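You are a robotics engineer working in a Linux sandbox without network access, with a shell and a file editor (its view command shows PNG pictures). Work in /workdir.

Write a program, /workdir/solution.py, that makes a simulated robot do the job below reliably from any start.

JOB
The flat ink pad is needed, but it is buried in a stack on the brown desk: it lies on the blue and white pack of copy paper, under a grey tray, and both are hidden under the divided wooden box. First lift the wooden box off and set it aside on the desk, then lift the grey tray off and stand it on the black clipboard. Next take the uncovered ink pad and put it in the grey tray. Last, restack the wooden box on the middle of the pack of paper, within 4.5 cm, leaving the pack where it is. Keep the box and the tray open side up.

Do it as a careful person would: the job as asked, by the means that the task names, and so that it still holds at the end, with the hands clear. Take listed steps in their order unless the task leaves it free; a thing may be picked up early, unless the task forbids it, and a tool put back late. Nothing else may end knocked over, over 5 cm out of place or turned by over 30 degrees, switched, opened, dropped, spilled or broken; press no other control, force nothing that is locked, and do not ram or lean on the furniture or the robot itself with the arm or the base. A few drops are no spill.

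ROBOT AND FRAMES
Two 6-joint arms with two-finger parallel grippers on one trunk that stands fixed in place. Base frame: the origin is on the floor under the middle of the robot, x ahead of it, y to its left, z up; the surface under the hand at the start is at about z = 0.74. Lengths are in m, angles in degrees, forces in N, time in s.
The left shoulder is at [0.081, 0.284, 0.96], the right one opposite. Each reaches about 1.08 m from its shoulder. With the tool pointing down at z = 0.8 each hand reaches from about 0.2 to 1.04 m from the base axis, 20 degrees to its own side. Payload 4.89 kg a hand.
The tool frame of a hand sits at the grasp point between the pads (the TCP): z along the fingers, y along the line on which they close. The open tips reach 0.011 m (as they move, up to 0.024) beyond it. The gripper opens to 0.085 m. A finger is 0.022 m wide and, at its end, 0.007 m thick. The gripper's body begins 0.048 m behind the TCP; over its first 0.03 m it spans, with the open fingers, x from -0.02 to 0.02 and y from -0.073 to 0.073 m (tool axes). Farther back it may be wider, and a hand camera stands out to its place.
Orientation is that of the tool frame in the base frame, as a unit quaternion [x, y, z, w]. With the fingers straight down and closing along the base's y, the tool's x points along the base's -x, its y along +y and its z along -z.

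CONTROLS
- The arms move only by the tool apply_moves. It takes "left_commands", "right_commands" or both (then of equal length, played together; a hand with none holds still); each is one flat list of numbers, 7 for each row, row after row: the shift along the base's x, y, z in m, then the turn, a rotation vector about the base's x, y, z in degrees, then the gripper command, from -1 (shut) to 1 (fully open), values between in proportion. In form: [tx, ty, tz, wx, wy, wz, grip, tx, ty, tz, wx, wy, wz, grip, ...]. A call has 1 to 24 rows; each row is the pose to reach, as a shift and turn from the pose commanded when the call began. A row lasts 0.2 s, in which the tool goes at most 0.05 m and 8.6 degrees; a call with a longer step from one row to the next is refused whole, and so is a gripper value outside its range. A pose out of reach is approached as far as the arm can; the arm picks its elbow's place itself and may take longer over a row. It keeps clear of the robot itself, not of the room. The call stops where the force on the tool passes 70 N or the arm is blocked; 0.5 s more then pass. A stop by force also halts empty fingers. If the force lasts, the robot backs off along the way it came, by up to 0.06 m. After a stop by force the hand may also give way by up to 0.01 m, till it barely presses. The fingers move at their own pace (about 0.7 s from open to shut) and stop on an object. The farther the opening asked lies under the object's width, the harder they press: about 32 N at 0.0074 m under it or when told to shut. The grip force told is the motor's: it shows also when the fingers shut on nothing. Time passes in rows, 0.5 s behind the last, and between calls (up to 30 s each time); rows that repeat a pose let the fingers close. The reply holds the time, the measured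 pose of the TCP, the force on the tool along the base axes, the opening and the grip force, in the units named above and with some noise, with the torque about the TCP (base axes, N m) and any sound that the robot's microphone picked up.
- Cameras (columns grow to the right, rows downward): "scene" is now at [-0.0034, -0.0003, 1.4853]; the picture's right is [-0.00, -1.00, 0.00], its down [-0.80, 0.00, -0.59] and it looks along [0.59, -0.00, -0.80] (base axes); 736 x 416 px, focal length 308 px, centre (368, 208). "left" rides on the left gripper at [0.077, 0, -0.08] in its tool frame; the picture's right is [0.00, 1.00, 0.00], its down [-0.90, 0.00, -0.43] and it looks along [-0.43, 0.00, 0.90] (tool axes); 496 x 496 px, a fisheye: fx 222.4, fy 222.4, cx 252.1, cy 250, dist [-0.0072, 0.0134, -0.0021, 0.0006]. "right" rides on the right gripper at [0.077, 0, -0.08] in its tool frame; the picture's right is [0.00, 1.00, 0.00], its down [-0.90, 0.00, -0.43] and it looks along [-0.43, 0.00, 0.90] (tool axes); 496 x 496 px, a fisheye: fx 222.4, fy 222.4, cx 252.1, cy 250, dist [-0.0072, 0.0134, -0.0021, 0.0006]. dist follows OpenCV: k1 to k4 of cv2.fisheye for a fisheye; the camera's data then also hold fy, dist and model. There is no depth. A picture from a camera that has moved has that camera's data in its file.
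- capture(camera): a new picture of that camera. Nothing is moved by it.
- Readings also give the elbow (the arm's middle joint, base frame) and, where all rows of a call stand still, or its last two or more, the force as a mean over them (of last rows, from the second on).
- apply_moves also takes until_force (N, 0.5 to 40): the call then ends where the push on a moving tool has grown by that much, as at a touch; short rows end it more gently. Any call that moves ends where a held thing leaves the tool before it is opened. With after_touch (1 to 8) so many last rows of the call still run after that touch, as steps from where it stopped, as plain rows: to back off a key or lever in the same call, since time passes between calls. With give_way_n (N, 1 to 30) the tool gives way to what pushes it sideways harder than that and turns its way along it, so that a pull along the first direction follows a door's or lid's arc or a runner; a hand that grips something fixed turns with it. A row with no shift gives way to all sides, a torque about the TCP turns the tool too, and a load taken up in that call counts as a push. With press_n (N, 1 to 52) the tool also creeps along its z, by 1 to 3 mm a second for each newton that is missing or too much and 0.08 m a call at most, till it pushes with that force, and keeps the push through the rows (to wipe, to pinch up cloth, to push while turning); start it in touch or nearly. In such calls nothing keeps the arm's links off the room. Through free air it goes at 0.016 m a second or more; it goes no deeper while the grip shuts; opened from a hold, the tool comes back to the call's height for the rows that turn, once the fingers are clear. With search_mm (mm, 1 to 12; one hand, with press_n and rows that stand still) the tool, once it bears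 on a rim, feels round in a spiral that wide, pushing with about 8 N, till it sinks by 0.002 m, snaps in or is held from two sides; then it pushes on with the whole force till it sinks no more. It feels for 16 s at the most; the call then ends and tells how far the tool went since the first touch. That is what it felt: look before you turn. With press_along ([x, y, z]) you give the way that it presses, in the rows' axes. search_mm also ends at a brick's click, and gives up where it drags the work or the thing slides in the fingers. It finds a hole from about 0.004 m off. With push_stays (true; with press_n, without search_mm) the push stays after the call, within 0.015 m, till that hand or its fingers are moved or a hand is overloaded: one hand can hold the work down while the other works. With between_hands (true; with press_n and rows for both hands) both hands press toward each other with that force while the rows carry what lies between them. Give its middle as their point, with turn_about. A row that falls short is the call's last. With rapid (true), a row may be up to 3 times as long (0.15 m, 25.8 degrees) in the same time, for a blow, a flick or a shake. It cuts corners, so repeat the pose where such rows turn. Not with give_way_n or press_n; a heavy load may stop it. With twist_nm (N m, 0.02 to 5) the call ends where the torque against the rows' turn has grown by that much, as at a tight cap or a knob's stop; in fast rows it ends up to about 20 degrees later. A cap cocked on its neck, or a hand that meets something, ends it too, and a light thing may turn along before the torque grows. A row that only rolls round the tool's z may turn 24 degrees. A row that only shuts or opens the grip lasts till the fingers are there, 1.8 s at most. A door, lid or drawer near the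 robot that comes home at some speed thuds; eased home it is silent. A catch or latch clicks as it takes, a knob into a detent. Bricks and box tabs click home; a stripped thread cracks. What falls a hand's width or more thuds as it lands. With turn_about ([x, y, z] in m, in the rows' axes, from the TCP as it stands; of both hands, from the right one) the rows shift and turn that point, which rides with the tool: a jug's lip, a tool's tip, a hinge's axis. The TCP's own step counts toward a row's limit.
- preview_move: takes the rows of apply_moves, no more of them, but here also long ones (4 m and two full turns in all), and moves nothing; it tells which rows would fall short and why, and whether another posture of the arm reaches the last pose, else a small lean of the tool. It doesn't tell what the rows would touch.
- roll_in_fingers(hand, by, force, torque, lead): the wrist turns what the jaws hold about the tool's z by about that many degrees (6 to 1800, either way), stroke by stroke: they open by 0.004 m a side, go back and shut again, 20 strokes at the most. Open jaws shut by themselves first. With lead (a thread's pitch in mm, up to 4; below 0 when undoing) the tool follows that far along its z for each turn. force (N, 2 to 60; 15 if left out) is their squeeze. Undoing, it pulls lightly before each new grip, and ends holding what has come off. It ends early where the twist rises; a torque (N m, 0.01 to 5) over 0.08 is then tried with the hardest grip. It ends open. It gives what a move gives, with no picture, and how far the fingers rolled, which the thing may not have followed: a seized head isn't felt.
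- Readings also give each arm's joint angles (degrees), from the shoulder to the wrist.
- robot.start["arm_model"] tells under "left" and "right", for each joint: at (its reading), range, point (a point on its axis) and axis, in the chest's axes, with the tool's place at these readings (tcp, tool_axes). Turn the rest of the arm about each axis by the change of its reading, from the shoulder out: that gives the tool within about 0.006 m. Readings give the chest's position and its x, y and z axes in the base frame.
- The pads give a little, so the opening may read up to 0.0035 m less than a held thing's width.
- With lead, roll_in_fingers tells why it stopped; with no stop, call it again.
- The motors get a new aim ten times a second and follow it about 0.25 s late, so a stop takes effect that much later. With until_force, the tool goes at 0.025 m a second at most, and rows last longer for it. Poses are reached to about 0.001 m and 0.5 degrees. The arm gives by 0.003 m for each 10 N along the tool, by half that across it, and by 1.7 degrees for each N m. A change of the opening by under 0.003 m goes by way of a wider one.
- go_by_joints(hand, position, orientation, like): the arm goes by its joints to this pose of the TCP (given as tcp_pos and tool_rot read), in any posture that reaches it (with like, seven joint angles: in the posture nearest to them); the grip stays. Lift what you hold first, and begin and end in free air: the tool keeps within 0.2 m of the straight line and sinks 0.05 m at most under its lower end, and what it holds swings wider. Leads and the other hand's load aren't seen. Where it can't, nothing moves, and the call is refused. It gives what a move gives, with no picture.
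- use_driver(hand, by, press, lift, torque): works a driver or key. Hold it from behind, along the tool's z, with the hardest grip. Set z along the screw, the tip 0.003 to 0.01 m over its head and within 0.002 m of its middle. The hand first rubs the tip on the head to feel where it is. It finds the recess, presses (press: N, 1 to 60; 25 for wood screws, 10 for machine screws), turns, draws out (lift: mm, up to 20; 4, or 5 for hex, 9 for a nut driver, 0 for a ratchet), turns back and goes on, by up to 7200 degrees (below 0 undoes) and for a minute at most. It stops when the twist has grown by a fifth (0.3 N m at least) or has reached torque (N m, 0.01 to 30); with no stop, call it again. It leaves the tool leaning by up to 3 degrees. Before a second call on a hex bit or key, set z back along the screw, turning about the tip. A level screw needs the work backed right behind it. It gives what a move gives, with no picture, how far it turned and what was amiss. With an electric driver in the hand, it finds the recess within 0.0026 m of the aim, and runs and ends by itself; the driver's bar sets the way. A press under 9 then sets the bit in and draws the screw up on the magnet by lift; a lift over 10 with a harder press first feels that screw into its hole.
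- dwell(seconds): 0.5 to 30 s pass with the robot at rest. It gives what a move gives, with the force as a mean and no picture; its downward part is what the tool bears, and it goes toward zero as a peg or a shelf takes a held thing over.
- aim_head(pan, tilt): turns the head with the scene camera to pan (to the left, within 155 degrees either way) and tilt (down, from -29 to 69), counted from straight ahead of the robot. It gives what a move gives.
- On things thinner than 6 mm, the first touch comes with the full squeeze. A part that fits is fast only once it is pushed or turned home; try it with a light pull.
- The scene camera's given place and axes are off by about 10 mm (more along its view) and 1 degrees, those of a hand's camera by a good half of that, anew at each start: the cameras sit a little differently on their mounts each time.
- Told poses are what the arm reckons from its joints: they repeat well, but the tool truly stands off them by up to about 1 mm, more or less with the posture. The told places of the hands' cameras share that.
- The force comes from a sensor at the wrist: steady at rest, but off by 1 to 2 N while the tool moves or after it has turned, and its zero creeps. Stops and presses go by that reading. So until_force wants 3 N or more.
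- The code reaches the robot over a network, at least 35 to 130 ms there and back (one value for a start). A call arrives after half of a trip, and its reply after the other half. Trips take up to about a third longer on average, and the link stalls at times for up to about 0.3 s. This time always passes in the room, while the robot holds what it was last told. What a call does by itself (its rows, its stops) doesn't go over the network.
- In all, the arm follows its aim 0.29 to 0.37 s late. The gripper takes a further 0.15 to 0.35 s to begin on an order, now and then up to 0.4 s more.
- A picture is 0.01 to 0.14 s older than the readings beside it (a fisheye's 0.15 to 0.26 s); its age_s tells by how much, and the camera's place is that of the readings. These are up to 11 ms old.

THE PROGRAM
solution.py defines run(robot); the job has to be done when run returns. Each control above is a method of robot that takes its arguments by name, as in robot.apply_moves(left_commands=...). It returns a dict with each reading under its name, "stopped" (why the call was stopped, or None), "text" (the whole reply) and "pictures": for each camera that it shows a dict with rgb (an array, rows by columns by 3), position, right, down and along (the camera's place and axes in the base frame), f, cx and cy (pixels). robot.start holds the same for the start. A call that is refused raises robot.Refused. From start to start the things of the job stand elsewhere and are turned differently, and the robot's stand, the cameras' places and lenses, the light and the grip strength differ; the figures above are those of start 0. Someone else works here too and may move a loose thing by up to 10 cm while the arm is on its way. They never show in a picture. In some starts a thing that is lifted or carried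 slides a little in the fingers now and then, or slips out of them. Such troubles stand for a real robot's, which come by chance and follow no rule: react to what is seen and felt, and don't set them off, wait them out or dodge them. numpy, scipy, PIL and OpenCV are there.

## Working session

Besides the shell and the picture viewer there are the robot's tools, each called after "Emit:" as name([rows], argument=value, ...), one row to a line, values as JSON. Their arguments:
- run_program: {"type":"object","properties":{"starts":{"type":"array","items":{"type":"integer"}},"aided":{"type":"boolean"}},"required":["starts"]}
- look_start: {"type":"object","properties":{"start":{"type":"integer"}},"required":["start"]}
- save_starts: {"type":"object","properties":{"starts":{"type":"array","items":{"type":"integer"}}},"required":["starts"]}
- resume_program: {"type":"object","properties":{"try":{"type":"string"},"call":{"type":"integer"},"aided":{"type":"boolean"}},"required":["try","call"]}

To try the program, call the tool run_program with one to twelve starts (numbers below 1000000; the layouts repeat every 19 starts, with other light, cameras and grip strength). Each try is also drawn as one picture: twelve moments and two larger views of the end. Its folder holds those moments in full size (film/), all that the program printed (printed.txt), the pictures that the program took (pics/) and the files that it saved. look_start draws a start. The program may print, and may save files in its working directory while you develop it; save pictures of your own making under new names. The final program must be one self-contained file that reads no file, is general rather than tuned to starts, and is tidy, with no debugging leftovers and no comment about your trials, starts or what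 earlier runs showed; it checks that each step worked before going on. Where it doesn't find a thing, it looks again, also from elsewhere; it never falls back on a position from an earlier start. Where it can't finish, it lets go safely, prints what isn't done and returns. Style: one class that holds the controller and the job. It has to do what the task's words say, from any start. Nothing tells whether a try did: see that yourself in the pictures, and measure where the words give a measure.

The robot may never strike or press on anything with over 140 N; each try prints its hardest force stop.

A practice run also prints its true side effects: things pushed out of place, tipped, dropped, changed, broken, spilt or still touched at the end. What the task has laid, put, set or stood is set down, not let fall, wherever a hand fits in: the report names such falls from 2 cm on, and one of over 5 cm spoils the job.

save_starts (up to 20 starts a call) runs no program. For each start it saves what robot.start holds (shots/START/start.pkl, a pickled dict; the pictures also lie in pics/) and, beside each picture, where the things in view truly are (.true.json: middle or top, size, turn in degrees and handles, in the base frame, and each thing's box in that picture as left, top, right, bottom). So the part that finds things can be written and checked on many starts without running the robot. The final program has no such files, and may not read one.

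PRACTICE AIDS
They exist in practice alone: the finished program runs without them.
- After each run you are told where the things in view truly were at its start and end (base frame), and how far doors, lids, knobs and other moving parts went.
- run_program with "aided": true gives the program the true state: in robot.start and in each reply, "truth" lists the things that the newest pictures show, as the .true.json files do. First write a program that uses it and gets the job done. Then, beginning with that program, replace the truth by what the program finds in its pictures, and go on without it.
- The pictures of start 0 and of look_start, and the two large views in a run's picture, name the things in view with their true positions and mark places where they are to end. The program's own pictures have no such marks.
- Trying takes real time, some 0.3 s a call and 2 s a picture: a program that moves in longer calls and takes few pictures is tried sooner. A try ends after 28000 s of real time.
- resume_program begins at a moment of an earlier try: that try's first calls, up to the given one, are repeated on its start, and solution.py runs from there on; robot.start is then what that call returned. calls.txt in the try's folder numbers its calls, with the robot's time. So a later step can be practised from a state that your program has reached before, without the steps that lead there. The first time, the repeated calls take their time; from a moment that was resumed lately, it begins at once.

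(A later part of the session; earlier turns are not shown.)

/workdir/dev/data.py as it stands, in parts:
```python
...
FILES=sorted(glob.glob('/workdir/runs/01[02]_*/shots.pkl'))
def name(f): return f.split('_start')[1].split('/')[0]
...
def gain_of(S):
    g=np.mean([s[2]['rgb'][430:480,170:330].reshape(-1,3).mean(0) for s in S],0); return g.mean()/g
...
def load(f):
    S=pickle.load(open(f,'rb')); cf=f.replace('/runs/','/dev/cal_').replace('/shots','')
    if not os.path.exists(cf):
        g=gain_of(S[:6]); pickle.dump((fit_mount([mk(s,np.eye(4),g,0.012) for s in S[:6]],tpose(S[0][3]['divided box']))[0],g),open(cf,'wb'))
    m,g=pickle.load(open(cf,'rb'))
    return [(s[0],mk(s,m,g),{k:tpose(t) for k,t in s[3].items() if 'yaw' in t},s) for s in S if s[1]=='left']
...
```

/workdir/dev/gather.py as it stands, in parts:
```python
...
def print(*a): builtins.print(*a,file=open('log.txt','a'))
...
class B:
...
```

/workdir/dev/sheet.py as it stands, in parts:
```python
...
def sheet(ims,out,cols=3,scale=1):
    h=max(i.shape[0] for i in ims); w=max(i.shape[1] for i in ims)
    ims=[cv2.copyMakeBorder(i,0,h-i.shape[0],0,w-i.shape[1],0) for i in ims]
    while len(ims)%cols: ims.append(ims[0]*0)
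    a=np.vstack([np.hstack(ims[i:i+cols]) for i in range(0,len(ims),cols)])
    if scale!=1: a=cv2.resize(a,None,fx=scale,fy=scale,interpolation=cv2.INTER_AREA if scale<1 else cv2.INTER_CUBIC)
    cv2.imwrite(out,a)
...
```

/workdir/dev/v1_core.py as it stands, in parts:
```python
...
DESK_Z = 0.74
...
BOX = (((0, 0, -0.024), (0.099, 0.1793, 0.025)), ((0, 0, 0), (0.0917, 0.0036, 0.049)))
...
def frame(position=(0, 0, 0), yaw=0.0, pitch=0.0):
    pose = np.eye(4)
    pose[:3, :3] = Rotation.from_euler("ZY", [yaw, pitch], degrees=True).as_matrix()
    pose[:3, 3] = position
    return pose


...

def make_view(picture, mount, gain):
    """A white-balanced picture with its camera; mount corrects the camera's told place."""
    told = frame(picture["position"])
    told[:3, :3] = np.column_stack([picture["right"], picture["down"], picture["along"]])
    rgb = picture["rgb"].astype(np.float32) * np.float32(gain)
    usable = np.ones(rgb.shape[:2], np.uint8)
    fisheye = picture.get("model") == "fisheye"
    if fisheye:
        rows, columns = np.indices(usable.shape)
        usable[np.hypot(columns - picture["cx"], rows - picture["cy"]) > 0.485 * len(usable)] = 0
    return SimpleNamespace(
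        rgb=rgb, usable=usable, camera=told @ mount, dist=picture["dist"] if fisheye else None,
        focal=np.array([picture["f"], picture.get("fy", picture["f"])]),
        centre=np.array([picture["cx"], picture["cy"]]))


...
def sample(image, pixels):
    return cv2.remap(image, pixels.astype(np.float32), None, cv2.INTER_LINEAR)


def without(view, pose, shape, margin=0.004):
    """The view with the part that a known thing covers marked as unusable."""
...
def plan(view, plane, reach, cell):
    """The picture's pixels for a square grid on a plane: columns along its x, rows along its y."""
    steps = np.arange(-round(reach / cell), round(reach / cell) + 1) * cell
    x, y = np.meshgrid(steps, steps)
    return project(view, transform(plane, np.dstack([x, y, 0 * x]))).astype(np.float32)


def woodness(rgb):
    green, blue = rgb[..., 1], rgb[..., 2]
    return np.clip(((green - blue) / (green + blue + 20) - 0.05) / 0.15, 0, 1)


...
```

```bash
cd /workdir && cat dev/v2_find.py && cat dev/data.py dev/t_find.py
```

```text
# ---------------------------------------------------------------- finding things

def beyond(x, y, half_x, half_y):
    """How far points lie outside a rectangle about the origin; negative inside."""
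    return np.maximum(abs(x) - half_x, abs(y) - half_y)


def band(depth, inner, outer):
    """Weights that average over the cells between two depths."""
    cells = (depth >= inner) & (depth < outer)
    return cells / np.count_nonzero(cells)


def contrast(image, size, level):
    """Near 1 where the image is above its surroundings by level, near -1 where it is below."""
    return np.tanh((cv2.GaussianBlur(image, None, size / 4) - cv2.GaussianBlur(image, None, size)) / level)


def match_pattern(view, z, layers, pattern, yaws, count=1):
    """The level poses at height z where a pattern of weights best matches the picture's layers."""
    reach, cell = 0.48, 0.003
    plane = frame([*view.camera[:2, 3], z])
    pixels = plan(view, plane, reach, cell)
    usable = cv2.erode(sample(view.usable, pixels), np.ones((5, 5)))
    images = [np.float32(layer * usable) for layer in layers(sample(view.rgb, pixels))]
    x, y = np.meshgrid(*[np.arange(-66, 67) * cell] * 2)
    found = []
    for yaw in yaws:
        cos, sin = np.cos(np.radians(yaw)), np.sin(np.radians(yaw))
        weights = pattern(x * cos + y * sin, y * cos - x * sin)
        score = sum(cv2.filter2D(image, -1, np.float32(weight), borderType=cv2.BORDER_CONSTANT)
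                    for image, weight in zip(images, weights))
        _, best, _, place = cv2.minMaxLoc(score)
        found.append((best, plane @ frame([*(np.array(place) * cell - reach), 0], yaw)))
    chosen = []
    for score, pose in sorted(found, key=lambda item: -item[0]):
        if all(distance(pose, other) > 0.015 or abs(wrap(yaw_of(pose) - yaw_of(other))) > 15 for other, _ in chosen):
            chosen.append((pose, score))
    return chosen[:count]


def largest_patch(view, mask, plane, reach, cell):
    """The middle and the direction of the length (y) of a mask's largest patch on a plane, and its area."""
    image = sample(np.uint8(mask) * view.usable, plan(view, plane, reach, cell))
    image = cv2.morphologyEx(image, cv2.MORPH_OPEN, np.ones((3, 3)))
    contours, _ = cv2.findContours(image, cv2.RETR_EXTERNAL, cv2.CHAIN_APPROX_SIMPLE)
    if not contours:
        return None, 0
    contour = max(contours, key=cv2.contourArea)
    middle, (width, height), angle = cv2.minAreaRect(contour)
    place = frame([*(np.array(middle) * cell - reach), 0], angle + 90 * (width > height))
    return plane @ place, cv2.contourArea(contour) * cell ** 2


def best_fit(fits, least):
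    pose, share = max(fits, key=lambda fit: fit[1], default=(None, 0))
    best_fit.last = sorted([round(f[1], 2) for f in fits])[::-1]  # DEV
    return pose if share >= least else None


def wood_patch(view, z):
    mask = woodness(cv2.blur(view.rgb, (3, 3))) > 0.5
    pose, area = largest_patch(view, mask, frame([0.6, 0, z]), 1.0, 0.005)
    return pose if area > 0.02 else None


def find_box(view):
    guesses = [wood_patch(view, DESK_Z + height) for height in (0.05, 0.1, 0.15)]
    return best_fit([fit_pose([view], guess, box_edges, (30, 20, 10, 5, 2.5, 2.5))
                     for guess in guesses if guess is not None], 0.75)


def tray_edges(view, pose, reach):
    rim = rectangle((0, 0, 0.0165), 0.0798, 0.1098, 0.02)
    floor = rectangle((0, 0, TRAY_FLOOR), 0.075, 0.105, 0.02)
    eye = (inv(pose) @ view.camera)[:3, 3]
    floor = floor[:, ((floor[0] - eye) * floor[2]).sum(axis=1) > 0.01]
    return [(rim, np.log(view.rgb + 10), 0.25), (floor, -lightness(view.rgb), 0.1)]


def find_tray(view):
    def layers(rgb):
        light = lightness(rgb)
        grey = np.ptp(rgb, axis=2) < 0.2 * rgb.mean(axis=2) + 3
        return contrast(light, 4, 0.05), grey - abs(contrast(light, 3, 0.08))

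    def pattern(x, y):
        depth = beyond(x, y, 0.08, 0.11)
        return band(depth, -0.008, 0) - band(depth, -0.027, -0.015), band(depth, -1, -0.03) / 2

    guesses = [pose @ frame([0, 0, -0.0175]) for height in (0.038, 0.07, 0.102)
               for pose, _ in match_pattern(view, DESK_Z + height, layers, pattern, range(0, 180, 6), 2)]
    return best_fit([fit_pose([view], guess, tray_edges, (14, 8, 4, 2.5, 2.5)) for guess in guesses], 0.7)


def board_edges(view, pose, reach):
    board = rectangle((0, 0, 0.001), 0.13, 0.085, 0.015)
    clip = rectangle((0.1, 0, 0.0045), 0.0228, 0.0492, 0.006, 0.002)
    clip = clip[:, clip[2, :, 0] <= 0]
    return [(board, -redness(cv2.GaussianBlur(view.rgb, None, 1.0)), 0.015), (clip, lightness(view.rgb), 0.1)]


def find_board(view):
    """The clipboard, with x towards its clip."""
    def layers(rgb):
        detail = contrast(lightness(rgb), 2.5, 0.08)
        return detail, abs(detail), contrast(np.clip(redness(rgb), -0.02, 0.12), 5, 0.01)

    def pattern(x, y):
        depth = beyond(x, y, 0.13, 0.085)
        clip = np.minimum(beyond(x - 0.1, y, 0.0235, 0.05), beyond(x - 0.125, y, 0.018, 0.016))
        return (band(clip, -0.004, 0) - band(clip, 0.002, 0.008),
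                band(clip, -1, 0.004) / 2 - band(beyond(x + 0.028, y, 0.09, 0.073), -1, 0),
                (band(depth, 0.002, 0.012) - band(depth, -0.012, -0.002)) * 0.7)

    guesses = match_pattern(view, DESK_Z + 0.004, layers, pattern, range(0, 360, 4), 3)
    fits = [(fit_pose([view], pose @ frame([0, 0, -0.002]), board_edges, (5, 3, 2.5), 0.001, 0.2), score)
            for pose, score in guesses]
    return best_fit([(pose, share + score) for (pose, share), score in fits], 1.5)


def pack_edges(view, pose, reach):
    return [(rectangle((0, 0, 0.025), 0.149, 0.105, 0.01), view.rgb[..., 2] / 255, 0.08)]


def find_pack(view):
    def layers(rgb):
        blue = rgb[..., 2]
        printed = np.clip((blue - rgb[..., 0]) / (blue + 10) * 6 - 1.5, 0, 1)
        white = np.clip(blue / np.percentile(blue, 99) * 4 - 2, 0, 1)
        return 2 * np.maximum(printed, white) - 1, printed

    def pattern(x, y):
        depth = beyond(x, y, 0.15, 0.106)
        inside = band(depth, -1, 0)
        return inside - band(depth, 0, 0.012) / 2, -inside * np.sign(y + 0.012)

    (pose, score), = match_pattern(view, DESK_Z + 0.052, layers, pattern, range(0, 360, 4))
    pose, share = fit_pose([view], pose @ frame([0, 0, -0.026]), pack_edges, (6, 3, 2.5), 0.001, 0.2)
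    best_fit.last = round(score, 2), round(share, 2)  # DEV
    return pose if score > 0.4 else None


def felt(rgb):
    return (rgb[..., 0] - rgb[..., 1] - 2 * abs(rgb[..., 1] - rgb[..., 2])) / (rgb[..., 0] + 60)


def pad_edges(view, pose, reach):
    red = np.maximum(view.rgb[..., 0] - view.rgb[..., 1], 0) / 100
    edges = [(rectangle(FELT, 0.05, 0.0315, 0.004, 0.002), red, 0.1)]
    if reach < 5:
        lid = rectangle((0, 0.037, -0.001), 0.0545, 0.0345, 0.006, 0.004)
        edges.append((lid[:, lid[2, :, 1] >= 0], np.log(view.rgb + 10), 0.12))
    return edges


def find_pad(view, before=None):
    """The open ink pad, with y towards its lid; in doubt, turned as it was before."""
    mask = felt(cv2.blur(view.rgb, (3, 3))) > 0.25
    fits = []
    for height in (0.025, 0.066):
        patch, area = largest_patch(view, mask, frame([*view.camera[:2, 3], DESK_Z + height]), 0.45, 0.002)
        for turn in (0, 180) if area > 0.001 else ():
            guess = patch @ frame(yaw=90 + turn) @ inv(frame(FELT))
            pose, share = fit_pose([view], guess, pad_edges, (20, 10, 5, 3, 2.5))
            lid = sample(view.rgb, plan(view, pose @ frame([0, 0.037, -0.004]), 0.024, 0.002))
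            ink = sample(view.rgb, plan(view, pose @ frame(FELT), 0.024, 0.002))
            dark = (lid.max(axis=2) < 0.9 * ink[..., 0].mean()) & (np.ptp(lid, axis=2) < 0.2 * lid.mean(axis=2) + 3)
            same = 0 if before is None else pose[:3, 1] @ before[:3, 1]
            fits.append((pose, share + 0.3 * (dark.mean() - 1) + 0.1 * same))
    return best_fit(fits, 0.55)
import pickle,sys,cv2,glob,os,numpy as np
sys.path.insert(0,'/workdir/dev'); from sheet import sheet
np.set_printoptions(suppress=True,linewidth=200)
for _f in sorted(glob.glob('/workdir/dev/v[12]_*.py')): exec(compile(open(_f).read(),_f,'exec'))
FILES=sorted(glob.glob('/workdir/runs/01[02]_*/shots.pkl'))
def name(f): return f.split('_start')[1].split('/')[0]
def tpose(t,z=None):
    T=frame(t['centre'],t['yaw'])
    if t['tilt'] in (5,6) and t['centre'][2]>0.82: T=T@nudge([0,0,0,np.radians(-5.8),0,0])
    if t['name']=='clipboard': T[2,3]=0.742
    return T
def tool(st):
    T=frame(st['left_tcp_pos']); T[:3,:3]=Rotation.from_quat(st['left_tool_rot']).as_matrix(); return T
def gshape(w):
    tip=0.011 if w>0.083 else 0.024
    return (((0,w/2+0.004,tip-0.02),(0.011,0.004,0.02)),((0,-w/2-0.004,tip-0.02),(0.011,0.004,0.02)),((0,0,tip-0.085),(0.02,0.075,0.05)))
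def gain_of(S):
    g=np.mean([s[2]['rgb'][430:480,170:330].reshape(-1,3).mean(0) for s in S],0); return g.mean()/g
def mk(s,mount,gain,m=0.003): return without(make_view(s[2],mount,gain),tool(s[4]),gshape(s[4]['left_grip_width']),m)
def load(f):
    S=pickle.load(open(f,'rb')); cf=f.replace('/runs/','/dev/cal_').replace('/shots','')
    if not os.path.exists(cf):
        g=gain_of(S[:6]); pickle.dump((fit_mount([mk(s,np.eye(4),g,0.012) for s in S[:6]],tpose(S[0][3]['divided box']))[0],g),open(cf,'wb'))
    m,g=pickle.load(open(cf,'rb'))
    return [(s[0],mk(s,m,g),{k:tpose(t) for k,t in s[3].items() if 'yaw' in t},s) for s in S if s[1]=='left']
def perr(T,G,per=180): return np.r_[(T[:3,3]-G[:3,3])*1e3,wrap(yaw_of(T)-yaw_of(G),per),tilt_of(inv(G)@T)].round(1)
from data import *
from multiprocessing import Pool
cv2.setNumThreads(1)
what=sys.argv[1]
CFG={'box':('divided box',find_box,('survey','cal','boxdown','end'),180),'tray':('ball tray',find_tray,('tray','traydown','paddown','trayslip'),180),
'board':('clipboard',find_board,('clip','traydown','tray'),360),'pack':('ream of paper',find_pack,('cal','survey','tray','ream'),180),'pad':('ink pad',find_pad,('pad','padhover','paddown','padslip','padheld'),360)}
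n,fn,tags,per=CFG[what]
def one(f):
    out=[]
    for i,(tag,v,t,s) in enumerate(load(f)):
        if tag not in tags: continue
        if what in('board','pack'):
            v=without(v,t['divided box'],BOX)
            if 'ball tray' in t and tag not in ('cal','survey'): v=without(v,t['ball tray'],TRAY)
        t0=time.time(); T=fn(v); out.append((tag,name(f),i,None if T is None else perr(T,t[n],per),best_fit.last,time.time()-t0))
    return out
with Pool(2) as p: R=sum(p.map(one,FILES),[])
for tag in tags:
    r=[x for x in R if x[0]==tag]
    if not r: continue
    bad=[x for x in r if x[3] is None or abs(x[3]).max()>8]; E=np.array([x[3] for x in r if not(x[3] is None or abs(x[3]).max()>8)])
    if len(E): print(tag,len(r),'mean',E.mean(0).round(1),'sd',E.std(0).round(1),'max',abs(E).max(0),'minscore',min(x[4][0] for x in r if x[3] is not None),'t',round(np.mean([x[5] for x in r]),1))
    for x in bad[:8]: print('   BAD',tag,len(bad),x[1],x[2],x[3],np.array(x[4]))
```

```bash
cd /workdir && cat dev/gather.py && cat dev/t_cal.py dev/sheet.py
```

```text
import numpy as np, cv2, pickle, json, time, builtins
def print(*a): builtins.print(*a,file=open('log.txt','a'))
from scipy.spatial.transform import Rotation as Rot
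DOWN = Rot.from_quat([0,1,0,0])
def down(yaw, pitch=0):
    return Rot.from_euler('z', yaw, degrees=True)*Rot.from_euler('y', pitch, degrees=True)*DOWN
class B:
    def __init__(s, robot):
        s.robot=robot; s.st=robot.start; s.grip={'left':1.,'right':1.}; s.truth={}; s.note(s.st); s.shots=[]
    def note(s, r):
        for t in (r.get('truth') or []) if not isinstance(r.get('truth'),dict) else r['truth'].get('things',[]):
            s.truth[t['name']]=t
        if 'left_tcp_pos' in r: s.st=r
        return r
    def pose(s,h): return np.array(s.st[h+'_tcp_pos']), Rot.from_quat(s.st[h+'_tool_rot'])
    def move(s,h,p=None,R=None,g=None,step=0.04,**kw):
        p0,R0=s.pose(h); p=p0 if p is None else np.array(p,float); R=R0 if R is None else R
        if g is not None: s.grip[h]=g
        while True:
            p0,R0=s.pose(h); d=p-p0; w=(R*R0.inv()).as_rotvec(degrees=True)
            n=max(1,int(np.ceil(max(np.linalg.norm(d)/step,np.linalg.norm(w)/8))))
            rows=[[*(d*k/n),*(w*k/n),s.grip[h]] for k in range(1,min(n,24)+1)]
            r=s.note(s.robot.apply_moves(**{h+'_commands':[float(x) for q in rows for x in q]},**kw))
            if n<=24 or r['stopped']: break
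        print(h,'t',r['t'],'pos',r[h+'_tcp_pos'],'err',np.round(p-s.pose(h)[0],4),'F',r[h+'_wrist_force'],'M',r[h+'_moment'],'w',r[h+'_grip_width'],r[h+'_grasp_force'],r['stopped'],list(r['pictures']))
        return r
    def snap(s,c,tag=''):
        time.sleep(0.6); r=s.note(s.robot.capture(camera=c)); s.shots.append((tag,c,r['pictures'][c],dict(s.truth),{k:v for k,v in s.st.items() if k not in('pictures','text','truth')})); return r
    def save(s): pickle.dump(s.shots,open('shots.pkl','wb'))
def wrap(a,p=360): return (a+p/2)%p-p/2
def Z(a): return Rot.from_euler('z',a,degrees=True)
def run(robot):
    b=B(robot); L='left'; rng=np.random.default_rng()
    try: job(b,L,rng)
    finally: b.save()
def job(b,L,rng):
    def view(c,h,yaw,pitch=0,tag='',g=1):
        R=down(yaw,pitch); cam=np.array([c[0],c[1],h]); b.move(L,cam-R.apply([0.077,0,-0.08]),R,g=g); b.snap(L,tag)
    def C(n): return np.array(b.truth[n]['centre'])
    def up(z): p=b.pose(L)[0]; p[2]=z; return b.move(L,p,step=0.015)
    def held(): return b.st['left_grip_width']>0.001
    p=b.pose('right')[0]; p[2]=1.3; b.move('right',p); b.move('right',[0.55,-0.42,1.3])
    c=C('divided box'); s=1 if abs(b.truth['divided box']['yaw'])<90 else -1
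    up(1.12)
    view(c+[0,0.25,0],1.2,0,tag='survey'); view(c-[0,0.25,0],1.2,0,tag='survey')
    view(c,1.22,-70,tag='cal'); view(c,1.22,70,tag='cal'); view(c+[0.04,0,0],1.16,0,20,tag='cal'); view(c,1.12,0,tag='cal')
    cb=C('clipboard'); view(cb,1.08,0,tag='clip')
    ream=C('ream of paper'); spot=ream+s*np.array([0.02,-0.237,0])
    for k in range(3):
        c=C('divided box'); T=Z(b.truth['divided box']['yaw'])*Rot.from_euler('x',-b.truth['divided box']['tilt']*.95,degrees=True)*Z(0 if s>0 else 180); n=T.apply([0,0,1])
        b.move(L,c+n*0.12,T*down(0),g=0.2); b.snap(L,'boxhover')
        b.move(L,c+n*0.02,step=0.02); b.move(L,g=-1); up(0.95); b.snap(L,'boxheld')
        if held(): b.move(L,[spot[0],spot[1],0.95],down(-90*s)); b.snap(L,'boxheld')
        if held(): break
        print('SLIP box'); b.move(L,g=0.2); up(1.05); view(c,1.15,0,tag='boxslip'); view(C('divided box'),1.15,0,tag='boxslip')
        if b.truth['divided box']['tilt']>7: return
    up(0.825); b.move(L,b.pose(L)[0]-[0,0,0.03],step=0.003,until_force=8); b.move(L,g=0.2); up(0.95)
    view(spot,1.08,-90*s,tag='boxdown'); view(C('ball tray'),1.15,0,tag='tray')
    cb=C('clipboard'); cy=b.truth['clipboard']['yaw']
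    view(cb,1.0,wrap(cy+90,180),tag='clip'); view(cb+rng.normal(0,.04,3),1.05,wrap(cy,180),tag='clip')
    for k in range(3):
        view(C('ball tray'),1.03,0,tag='tray')
        t=b.truth['ball tray']; c=np.array(t['centre']); cb=C('clipboard'); cy=b.truth['clipboard']['yaw']
        T=Z(t['yaw'])*Rot.from_euler('x',-t['tilt']*.95,degrees=True); n=T.apply([0,0,1])
        goal=cb+Z(cy).apply([-0.04,0,0]); opts=[]
        for side in(1,-1):
          for ty in(90,-90):
            for gy in(cy+90,cy-90):
                e=goal+Z(gy).apply([side*0.079,0,0]); y0=wrap(t['yaw']+ty); y1=y0+wrap(gy-t['yaw'])
                opts.append((-np.linalg.norm((e-ream)[:2])+0.0002*abs(y1)+(abs(y1)>125),side,ty,e,y1))
        _,side,ty,e,y1=min(opts,key=lambda o:o[0])
        g=c+T.apply([side*0.079,0,0.0145])
        b.move(L,g+n*0.08,T*down(ty),g=0); b.snap(L,'trayhover')
        b.move(L,g,step=0.015); b.move(L,g=-1); up(0.88); b.snap(L,'trayheld')
        if held(): b.move(L,[e[0],e[1],0.88],down(y1)); b.snap(L,'trayheld')
        if held(): break
        print('SLIP tray'); up(1.0); view(c,1.15,0,tag='trayslip'); view(C('ball tray'),1.05,0,tag='trayslip')
        if b.truth['ball tray']['tilt']>7: return
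    up(0.79); b.move(L,b.pose(L)[0]-[0,0,0.03],step=0.003,until_force=5); b.move(L,g=-0.4); up(0.9)
    view(goal,1.0,wrap(cy+90,180),tag='traydown')
    view(ream,1.08,0,tag='pad')
    for k in range(3):
        view(C('ink pad'),0.95,0,tag='pad')
        t=b.truth['ink pad']; c=np.array(t['centre']); g=c+Z(t['yaw']).apply([0,-0.036,0]); y0=wrap(t['yaw'],180)
        b.move(L,g+[0,0,0.05],down(y0)); b.snap(L,'padhover')
        b.move(L,g+[0,0,0.025]); b.move(L,g,step=0.003,until_force=4); up(b.pose(L)[0][2]+0.009); b.move(L,g=-1); up(0.86); b.snap(L,'padheld')
        y1=wrap(b.truth['ball tray']['yaw'],180); e=C('ball tray')+Z(t['yaw']+y1-y0).apply([0,-0.036,0])
        if held(): b.move(L,[e[0],e[1],0.86],down(y1)); b.snap(L,'padheld')
        if held(): break
        print('SLIP pad'); up(1.0); view(c,1.15,0,tag='padslip'); view(C('ink pad'),1.0,0,tag='padslip')
        if b.truth['ink pad']['tilt']>3: return
    up(0.79); b.move(L,b.pose(L)[0]-[0,0,0.03],step=0.003,until_force=4); b.move(L,g=1); up(0.9)
    view(C('ball tray'),1.0,y1,tag='paddown'); view(ream,1.08,-90*s,tag='ream'); view(C('divided box'),1.08,-90*s,tag='boxdown')
    c=C('divided box'); b.move(L,c+[0,0,0.12],down(wrap(b.truth['divided box']['yaw']+90*s,180)-90*s),g=0.2)
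    b.move(L,c+[0,0,0.02],step=0.02); b.move(L,g=-1); up(0.885); ream=C('ream of paper')
    if held(): b.move(L,[ream[0],ream[1],0.885])
    if held(): b.move(L,b.pose(L)[0]-[0,0,0.04],step=0.003,until_force=8)
    else: print('SLIP box2')
    b.move(L,g=0.2); up(1.0); view(ream,1.15,-90*s,tag='end'); view(ream,1.2,0,tag='end'); b.snap('scene','end')
from data import *
for f in FILES:
    S=pickle.load(open(f,'rb')); g=gain_of(S[:6]); G=tpose(S[0][3]['divided box']); t0=time.time()
    m,q=fit_mount([mk(s,np.eye(4),g,0.012) for s in S[:6]],G); t1=time.time()
    T,q2=fit_pose([mk(S[5],m,g)],G,box_edges,(8,4,2.5,2.5))
    s=[s for s in S if s[0]=='boxdown'][0]; G2=tpose(s[3]['divided box']); T2,q3=fit_pose([mk(s,m,g)],G2,box_edges,(8,4,2.5,2.5))
    print(name(f),(m[:3,3]*1e3).round(1),round(q,2),perr(T,G),round(q2,2),perr(T2,G2),round(q3,2),round(t1-t0,1))
import sys,cv2,numpy as np
def sheet(ims,out,cols=3,scale=1):
    h=max(i.shape[0] for i in ims); w=max(i.shape[1] for i in ims)
    ims=[cv2.copyMakeBorder(i,0,h-i.shape[0],0,w-i.shape[1],0) for i in ims]
    while len(ims)%cols: ims.append(ims[0]*0)
    a=np.vstack([np.hstack(ims[i:i+cols]) for i in range(0,len(ims),cols)])
    if scale!=1: a=cv2.resize(a,None,fx=scale,fy=scale,interpolation=cv2.INTER_AREA if scale<1 else cv2.INTER_CUBIC)
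    cv2.imwrite(out,a)
if __name__=='__main__':
    ims=[]
    for f in sys.argv[3:]:
        im=cv2.imread(f); cv2.putText(im,f.split('/')[-1][:-4],(2,14),0,.5,(0,255,0),1); ims.append(im)
    sheet(ims,'v/t.png',int(sys.argv[1]),float(sys.argv[2]))
```

```bash
cd /workdir/dev && export OMP_NUM_THREADS=1 && cat > t1.py <<'E'
from data import *
ims=[]
for f in FILES:
    if name(f) not in ('5','24','63','2'): continue
    D=load(f)
    print(name(f),gain_of([d[3] for d in D[:6]]))
    for i in (0,5):
        v=D[i][1]
        ims.append(D[i][3][2]['rgb'][...,::-1].copy())
        ims.append(cv2.cvtColor(np.uint8(woodness(v.rgb)*255),cv2.COLOR_GRAY2BGR))
sheet(ims,'/workdir/v/t.png',4,0.7)
E
python3 t1.py
```

```text
2 [0.93344515 0.99248183 1.08562939]
5 [0.93026942 1.00020048 1.08079711]
24 [0.87163743 1.01760847 1.1493754 ]
63 [0.85318615 0.99354775 1.21739114]
```

View /workdir/v/t.png

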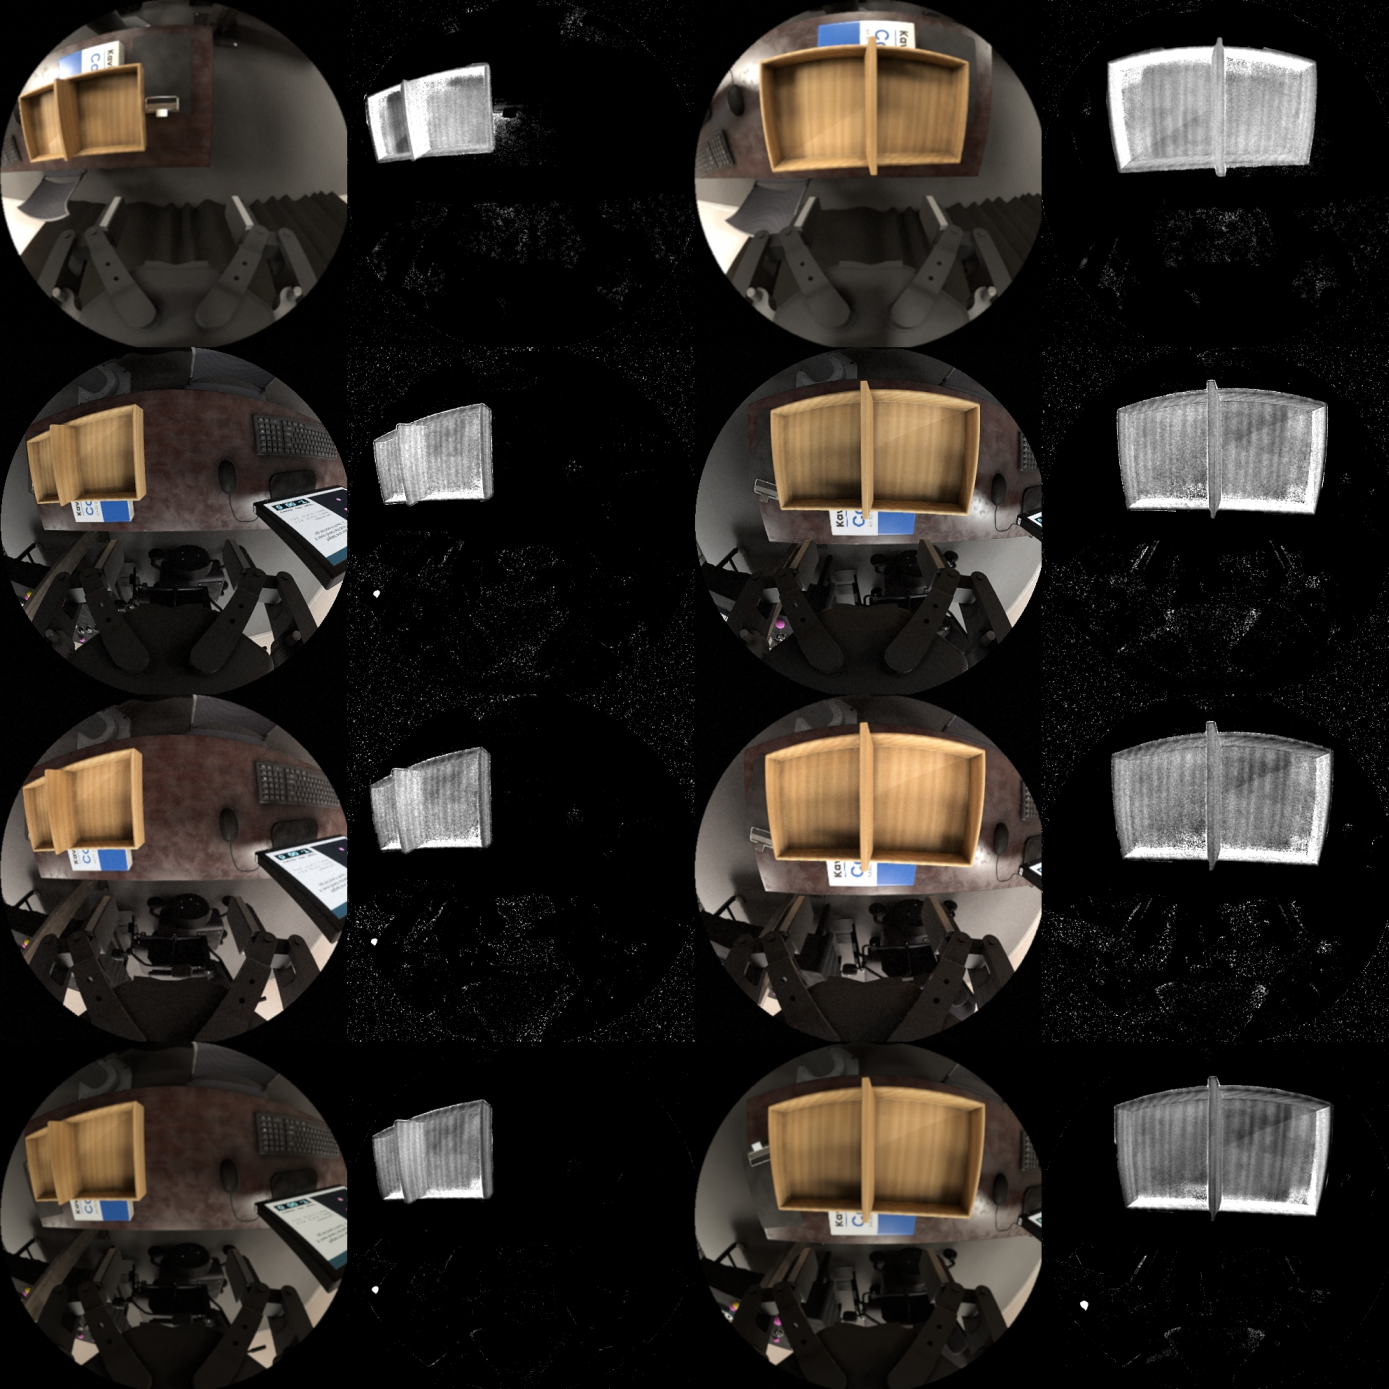

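```bash
cd /workdir/dev && export OMP_NUM_THREADS=1 && cat > t1.py <<'E'
from data import *
def chroma(c): return np.log(c[[0,2]]/c[1])
R=[]
for f in FILES:
    D=load(f)
    g=gain_of([d[3] for d in D[:6]])
    def raw(d): return d[3][2]['rgb'].astype(np.float32)
    def med(ds):
        px=np.concatenate([cv2.blur(raw(d),(5,5))[40:-40:4,40:-40:4].reshape(-1,3) for d in ds]); px=px[(px.min(1)>12)&(px.max(1)<240)]
        return np.median(np.log(px[:,[0,2]]/px[:,1:2]),0)
    def patch(tag,n,off,r):
        d=[d for d in D if d[0]==tag][-1]
        return chroma(sample(raw(d),plan(d[1],d[2][n]@frame(off),r,0.002)).reshape(-1,3).mean(0))
    row=np.r_[-chroma(g),med(D[:2]),patch('traydown','ball tray',[0,0,-.0125],.04),patch('clip','clipboard',[-.03,0,0],.04),patch('cal','divided box',[0,0.09,-.04],.05),patch('boxdown','divided box',[0,0.09,-.04],.05)]
    R.append(row); print(name(f),row.round(2))
R=np.array(R).reshape(len(R),-1,2)
for k in (0,1): print(k,(R-R[:,k:k+1]).mean(0).round(3).tolist(),(R-R[:,k:k+1]).std(0).round(3).tolist())
E
python3 t1.py
```

```text
11 [ 0.06 -0.03  0.11 -0.07  0.05 -0.03  0.1  -0.07  0.27 -0.39  0.27 -0.4 ]
12 [ 0.08 -0.09  0.12 -0.12  0.06 -0.08  0.1  -0.11  0.28 -0.43  0.26 -0.43]
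17 [ 0.09 -0.09  0.14 -0.14  0.07 -0.08  0.1  -0.11  0.28 -0.44  0.29 -0.45]
2 [ 0.06 -0.09  0.1  -0.11  0.04 -0.07  0.08 -0.1   0.27 -0.44  0.25 -0.44]
5 [ 0.07 -0.08  0.08 -0.06 -0.   -0.01  0.04 -0.04  0.22 -0.39  0.21 -0.35]
7 [-0.04 -0.   -0.05  0.01 -0.11  0.05 -0.08  0.03  0.13 -0.32  0.13 -0.32]
19 [ 0.18 -0.09  0.23 -0.12  0.16 -0.07  0.2  -0.11  0.37 -0.44  0.35 -0.44]
22 [ 0.02  0.01  0.06 -0.02 -0.    0.03  0.03  0.    0.22 -0.34  0.23 -0.35]
23 [ 0.05 -0.02  0.1  -0.06  0.05 -0.01  0.09 -0.05  0.26 -0.38  0.26 -0.38]
24 [ 0.15 -0.12  0.14 -0.08  0.06 -0.04  0.09 -0.06  0.26 -0.4   0.24 -0.37]
26 [ 0.12 -0.03  0.11 -0.01  0.03  0.03  0.05  0.01  0.24 -0.34  0.24 -0.32]
27 [ 0.15 -0.13  0.2  -0.16  0.13 -0.12  0.16 -0.14  0.35 -0.48  0.32 -0.47]
28 [ 0.06 -0.04  0.11 -0.07  0.05 -0.03  0.09 -0.06  0.26 -0.39  0.25 -0.39]
29 [ 0.03  0.03  0.07  0.    0.01  0.04  0.06  0.01  0.23 -0.32  0.24 -0.33]
32 [ 0.07 -0.12  0.12 -0.15  0.05 -0.1   0.1  -0.15  0.28 -0.47  0.27 -0.48]
34 [ 0.08 -0.1   0.13 -0.13  0.07 -0.09  0.12 -0.12  0.29 -0.45  0.27 -0.45]
37 [ 0.11 -0.07  0.15 -0.11  0.09 -0.06  0.12 -0.09  0.31 -0.44  0.3  -0.44]
63 [ 0.15 -0.2   0.11 -0.14  0.04 -0.09  0.08 -0.12  0.26 -0.46  0.25 -0.43]
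0 [[0.0, 0.0], [0.028, -0.014], [-0.035, 0.031], [0.001, 0.001], [0.182, -0.335], [0.173, -0.331]] [[0.0, 0.0], [0.029, 0.03], [0.034, 0.031], [0.037, 0.033], [0.034, 0.029], [0.038, 0.042]]
1 [[-0.028, 0.014], [0.0, 0.0], [-0.064, 0.045], [-0.027, 0.015], [0.154, -0.321], [0.144, -0.317]] [[0.029, 0.03], [0.0, 0.0], [0.008, 0.005], [0.013, 0.007], [0.013, 0.007], [0.02, 0.015]]
```

```bash
cd /workdir/dev && export OMP_NUM_THREADS=1 && cat > t1.py <<'E'
from data import *
for f in FILES:
    S=pickle.load(open(f,'rb')); out=[]
    for a,b in zip(S,S[1:]):
        for n in a[3]:
            if 'centre' not in a[3][n]: continue
            d=norm(np.array(a[3][n]['centre'])-b[3][n]['centre'])
            key={'divided box':'box','ball tray':'tray','ink pad':'pad'}.get(n,'zz')
            if d>0.004 and not (b[0] in (key+'held',key+'down') or (key=='box' and b[0]=='end')): out.append((n,a[0],b[0],round(d,3)))
    print(name(f),out)
print(S[0][3].keys())
E
python3 t1.py; ls ../runs/012_start63 ../runs/012_start63/pics | head -30
```

```text
11 []
12 []
17 []
2 []
5 []
7 []
19 []
22 []
23 []
24 []
26 []
27 []
28 []
29 []
32 []
34 []
37 []
63 []
dict_keys(['divided box', 'brown desk', 'clipboard', 'ream of paper', 'clipboard clip', 'computer mouse', 'computer power button'])
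../runs/012_start63:
calls.txt
film
film.png
log.txt
pics
printed.txt
shots.pkl
solution.py

../runs/012_start63/pics:
000_left.json
000_left.png
000_right.json
000_right.png
000_scene.json
000_scene.png
006_left.json
006_left.png
009_left.json
009_left.png
011_left.json
011_left.png
014_left.json
014_left.png
016_left.json
016_left.png
019_left.json
019_left.png
021_left.json
```

```bash
cd /workdir/dev && export OMP_NUM_THREADS=1 && python3 - <<'E'
import re
s=open('v1_core.py').read()
s=s.replace('''def make_view(picture, mount, gain):''','''def white_balance(pictures):
    """The gains that turn the pictures' median colour into the warm grey of the room."""
    pixels = np.concatenate([cv2.blur(picture["rgb"], (5, 5))[::4, ::4].reshape(-1, 3) for picture in pictures])
    pixels = pixels[(pixels.min(axis=1) > 12) & (pixels.max(axis=1) < 240)]
    return np.array([1.04, 1, 0.975]) / np.median(pixels / pixels[:, 1:2], axis=0)


def make_view(picture, mount, gain):''').replace('cv2.blur(picture["rgb"], (5, 5))','cv2.blur(np.float32(picture["rgb"]), (5, 5))')
open('v1_core.py','w').write(s)
s=open('data.py').read()
s=s.replace("g=np.mean([s[2]['rgb'][430:480,170:330].reshape(-1,3).mean(0) for s in S],0); return g.mean()/g","return white_balance([s[2] for s in S[:2]])")
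open('data.py','w').write(s)
E
cat > t1.py <<'E'
from data import *
def chroma(c): return np.log(c[[0,2]]/c[1])
R=[]
for f in FILES:
    D=load(f)
    def raw(d): return d[3][2]['rgb'].astype(np.float32)
    def patch(tag,n,off,r):
        d=[d for d in D if d[0]==tag][-1]
        return chroma(sample(raw(d),plan(d[1],d[2][n]@frame(off),r,0.002)).reshape(-1,3).mean(0))
    t=patch('traydown','ball tray',[0,0,-.0125],.04)
    st={'rgb':cv2.imread(f.replace('shots.pkl','pics/000_left.png'))[...,::-1]}
    row=np.concatenate([t+chroma(white_balance(p)) for p in ([st],[d[3][2] for d in D[:2]],[d[3][2] for d in D[:6]],[D[5][3][2]],[d[3][2] for d in D if d[0]=='traydown'],[d[3][2] for d in D if d[0]=='pad'][-1:])])
    R.append(row); print(name(f),row.round(2))
print(np.mean(R,0).round(3),np.std(R,0).round(3))
E
python3 t1.py
```

```text
11 [ 0.01  0.   -0.    0.01 -0.01  0.01 -0.02  0.02  0.01  0.    0.   -0.  ]
12 [-0.01  0.01 -0.02  0.01 -0.02  0.02 -0.03  0.03  0.01 -0.   -0.   -0.01]
17 [-0.02  0.03 -0.02  0.02 -0.02  0.02 -0.03  0.04  0.01 -0.   -0.01  0.  ]
2 [-0.    0.01 -0.01  0.01 -0.01  0.01 -0.02  0.02 -0.01  0.01  0.01 -0.01]
5 [-0.02  0.01 -0.03  0.02 -0.03  0.02 -0.06  0.04  0.01  0.   -0.02  0.  ]
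7 [-0.01  0.01 -0.01  0.02 -0.02  0.02 -0.06  0.04  0.01  0.   -0.02  0.  ]
19 [-0.02  0.02 -0.02  0.01 -0.02  0.01 -0.04  0.03 -0.01  0.    0.01 -0.01]
22 [-0.01  0.01 -0.01  0.02 -0.02  0.02 -0.03  0.04  0.01  0.    0.01  0.  ]
23 [-0.01  0.01 -0.01  0.01 -0.01  0.01 -0.02  0.02  0.01  0.    0.02 -0.01]
24 [-0.02  0.   -0.03  0.02 -0.04  0.02 -0.07  0.05  0.    0.   -0.03  0.  ]
26 [-0.01 -0.   -0.03  0.01 -0.04  0.02 -0.08  0.04 -0.    0.   -0.04  0.  ]
27 [-0.03  0.02 -0.02  0.01 -0.02  0.01 -0.04  0.02 -0.01  0.01  0.01 -0.02]
28 [-0.01  0.02 -0.01  0.01 -0.02  0.01 -0.03  0.03  0.01 -0.    0.   -0.01]
29 [-0.01  0.01 -0.01  0.01 -0.02  0.01 -0.03  0.02 -0.01  0.    0.02 -0.01]
32 [-0.    0.01 -0.02  0.02 -0.02  0.02 -0.03  0.04  0.01  0.    0.   -0.01]
34 [ 0.    0.   -0.01  0.   -0.01  0.01 -0.02  0.01  0.    0.    0.02 -0.02]
37 [-0.01  0.01 -0.02  0.02 -0.02  0.02 -0.03  0.02  0.02 -0.   -0.01  0.  ]
63 [-0.01  0.   -0.02  0.02 -0.03  0.02 -0.08  0.05  0.    0.01 -0.01  0.  ]
[-0.01   0.01  -0.016  0.014 -0.02   0.016 -0.041  0.032  0.004  0.003 -0.001 -0.004] [0.008 0.008 0.008 0.005 0.008 0.005 0.02  0.01  0.009 0.004 0.016 0.007]
```

```bash
cd /workdir/dev && export OMP_NUM_THREADS=1 && python3 - <<'E'
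s=open('v1_core.py').read()
a=s.index('def white_balance'); b=s.index('def make_view')
s=s[:a]+'''def white_balance(picture):
    """The gains that turn a picture's median colour into the warm grey of the room."""
    pixels = cv2.blur(np.float32(picture["rgb"]), (5, 5)).reshape(-1, 3)
    pixels = pixels[(pixels.min(axis=1) > 12) & (pixels.max(axis=1) < 240)]
    return np.array([1.045, 1, 0.97]) / np.median(pixels / pixels[:, 1:2], axis=0)


'''+s[b:]
s=s.replace("(green + blue + 20) - 0.05) / 0.15, 0, 1)","(green + blue + 20) - 0.04) / 0.12, 0, 1)")
open('v1_core.py','w').write(s)
s=open('data.py').read()
a=s.index('def gain_of'); b=s.index('def mk')
s=s[:a]+'''def gain_of(f): return white_balance({'rgb':cv2.imread(f.replace('shots.pkl','pics/000_left.png'))[...,::-1]})
'''+s[b:]
s=s.replace('gain_of(S[:6])','gain_of(f)')
open('data.py','w').write(s)
s=open('t_cal.py').read().replace('gain_of(S[:6])','gain_of(f)'); open('t_cal.py','w').write(s)
E
rm cal_*.pkl; python3 t_cal.py; python3 t_find.py box
cat > t1.py <<'E'
from data import *
ims=[]
for f in FILES:
    D=load(f); B=D[0][2]['divided box']; plane=frame([*B[:2,3],DESK_Z]); L=[]
    for d in D[:7]:
        v=without(d[1],B,BOX,0.006); px=plan(v,plane,0.5,0.005)
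        rgb=sample(cv2.GaussianBlur(v.rgb,None,1.5),px); u=sample(v.usable,px)
        r=(rgb[...,0]-rgb[...,1]-np.maximum(rgb[...,1]-rgb[...,2],0))/(rgb[...,0]+rgb[...,1]+10)
        L.append(np.where(u>0,r,np.nan))
    m=np.nanmean(L,0); im=cv2.applyColorMap(np.uint8(np.clip(np.nan_to_num(m)/0.1,0,1)*255),cv2.COLORMAP_JET); im[np.isnan(m)]=0
    im=np.rot90(im[:,30:-30]).copy(); cv2.putText(im,name(f),(2,14),0,.5,(255,255,255),1); ims.append(im)
sheet(ims,'/workdir/v/t.png',4,1.8)
E
python3 t1.py 2>/dev/null
```

```text
11 [ -0.3  -2.7 -10.1] 1.0 [-1.   0.9 -0.5 -0.2  0.8] 1.0 [-1.8 -0.1  1.3 -0.4  0.8] 1.0 0.7
12 [ 1.9 -1.7 -0.1] 1.0 [-0.2  0.2  3.1 -0.3  0.9] 1.0 [-0.   1.   4.1 -0.8  1.2] 1.0 0.8
17 [ 6.8 -6.7  3.6] 0.96 [ 2.6  0.5 -2.3 -0.   1.1] 1.0 [ 0.5 -1.5 -0.8 -1.1  1.4] 1.0 0.9
2 [  0.4   3.8 -10.6] 1.0 [ 0.9 -0.6 -0.7 -0.1  0.4] 1.0 [-0.4 -1.3  0.9 -0.5  0.8] 1.0 0.8
5 [  3.8   8.7 -12.1] 1.0 [0.2 2.4 1.2 0.1 0.4] 1.0 [-0.8  2.5  2.8  0.1  0.8] 1.0 0.7
7 [  1.3 -10.9   5.1] 0.99 [-0.9 -0.   0.1 -0.1  0.3] 1.0 [-0.9 -1.   1.1 -0.1  0.5] 1.0 0.7
19 [6.8 1.6 5. ] 0.98 [1.2 0.8 1.6 0.  0.2] 0.99 [ 2.6 -0.2  4.7 -0.   0.4] 0.99 0.8
22 [ 0.7 -5.5  9.4] 1.0 [-0.3 -0.2 -0.5 -0.   0.1] 1.0 [ 0.2 -0.7  0.6 -0.2  0.3] 1.0 0.6
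23 [-2.2 -1.9 -5. ] 1.0 [ 0.9 -1.  -1.4  0.   0.1] 1.0 [ 0.7 -1.2  0.2 -0.2  0.1] 1.0 0.6
24 [2.7 1.8 3.6] 1.0 [-1.1  0.2 -0.4  0.1  0.2] 1.0 [-1.2 -0.9  1.4  0.   0.2] 0.99 0.6
26 [-0.6  4.5 -1.1] 1.0 [-1.  -0.1 -0.5  0.   0.1] 1.0 [-1.3 -0.7  1.2 -0.   0.1] 0.93 0.6
27 [ 6.7  0.1 -2.1] 0.98 [ 0.3  1.2 -1.9  0.   0.2] 0.98 [-0.1  0.3 -0.2 -0.4  1.1] 0.99 0.7
28 [ 4.7  4.9 12.1] 0.99 [ 1.3 -0.3 -2.7  0.1  0.3] 1.0 [ 0.5  0.4 -3.5 -0.7  1. ] 0.91 0.7
29 [ 4.5 -1.3 -1.8] 1.0 [ 1.2 -1.  -0.8 -0.1  0.1] 1.0 [ 2.6 -1.6  1.  -0.2  0.3] 1.0 0.6
32 [ 5.4  1.5 -3.7] 1.0 [ 0.   1.1 -0.5  0.   0.1] 1.0 [1.3 0.9 0.9 0.1 0.1] 1.0 0.7
34 [-2.1  1.4 -4.9] 1.0 [ 1.6 -0.3 -0.7 -0.   0.1] 1.0 [ 0.2 -0.4  0.2 -0.4  1. ] 0.98 0.8
37 [-3.6 -1.9 -4.4] 1.0 [ 0.1 -0.  -1.6 -0.1  0. ] 1.0 [-1.1 -0.2  0.7 -0.2  0.6] 0.9 0.7
63 [ 2.2 -2.8 -4.8] 1.0 [-0.2  0.2  1.  -0.   0.3] 1.0 [ 0.3 -0.7  3.2 -0.2  0.5] 1.0 0.7
survey 36 mean [ 0.4 -0.6 -0.4  0.1  0.7] sd [0.9 1.1 1.3 0.2 0.4] max [2.  2.7 3.5 0.6 1.8] minscore 0.9 t 0.4
cal 72 mean [ 0.3 -0.1  0.1 -0.   0.4] sd [1.  0.9 1.6 0.1 0.3] max [2.6 2.5 4.6 0.4 1.1] minscore 0.96 t 0.4
boxdown 36 mean [ 0.  -0.4  1.1 -0.3  0.6] sd [1.3 1.1 1.6 0.3 0.4] max [3.9 3.2 4.4 1.  2. ] minscore 0.91 t 0.4
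end 36 mean [-0.4 -0.2  2.2 -0.3  0.7] sd [1.2 0.9 2.2 0.3 0.6] max [4.  2.2 6.4 0.9 2.2] minscore 0.89 t 0.4
```

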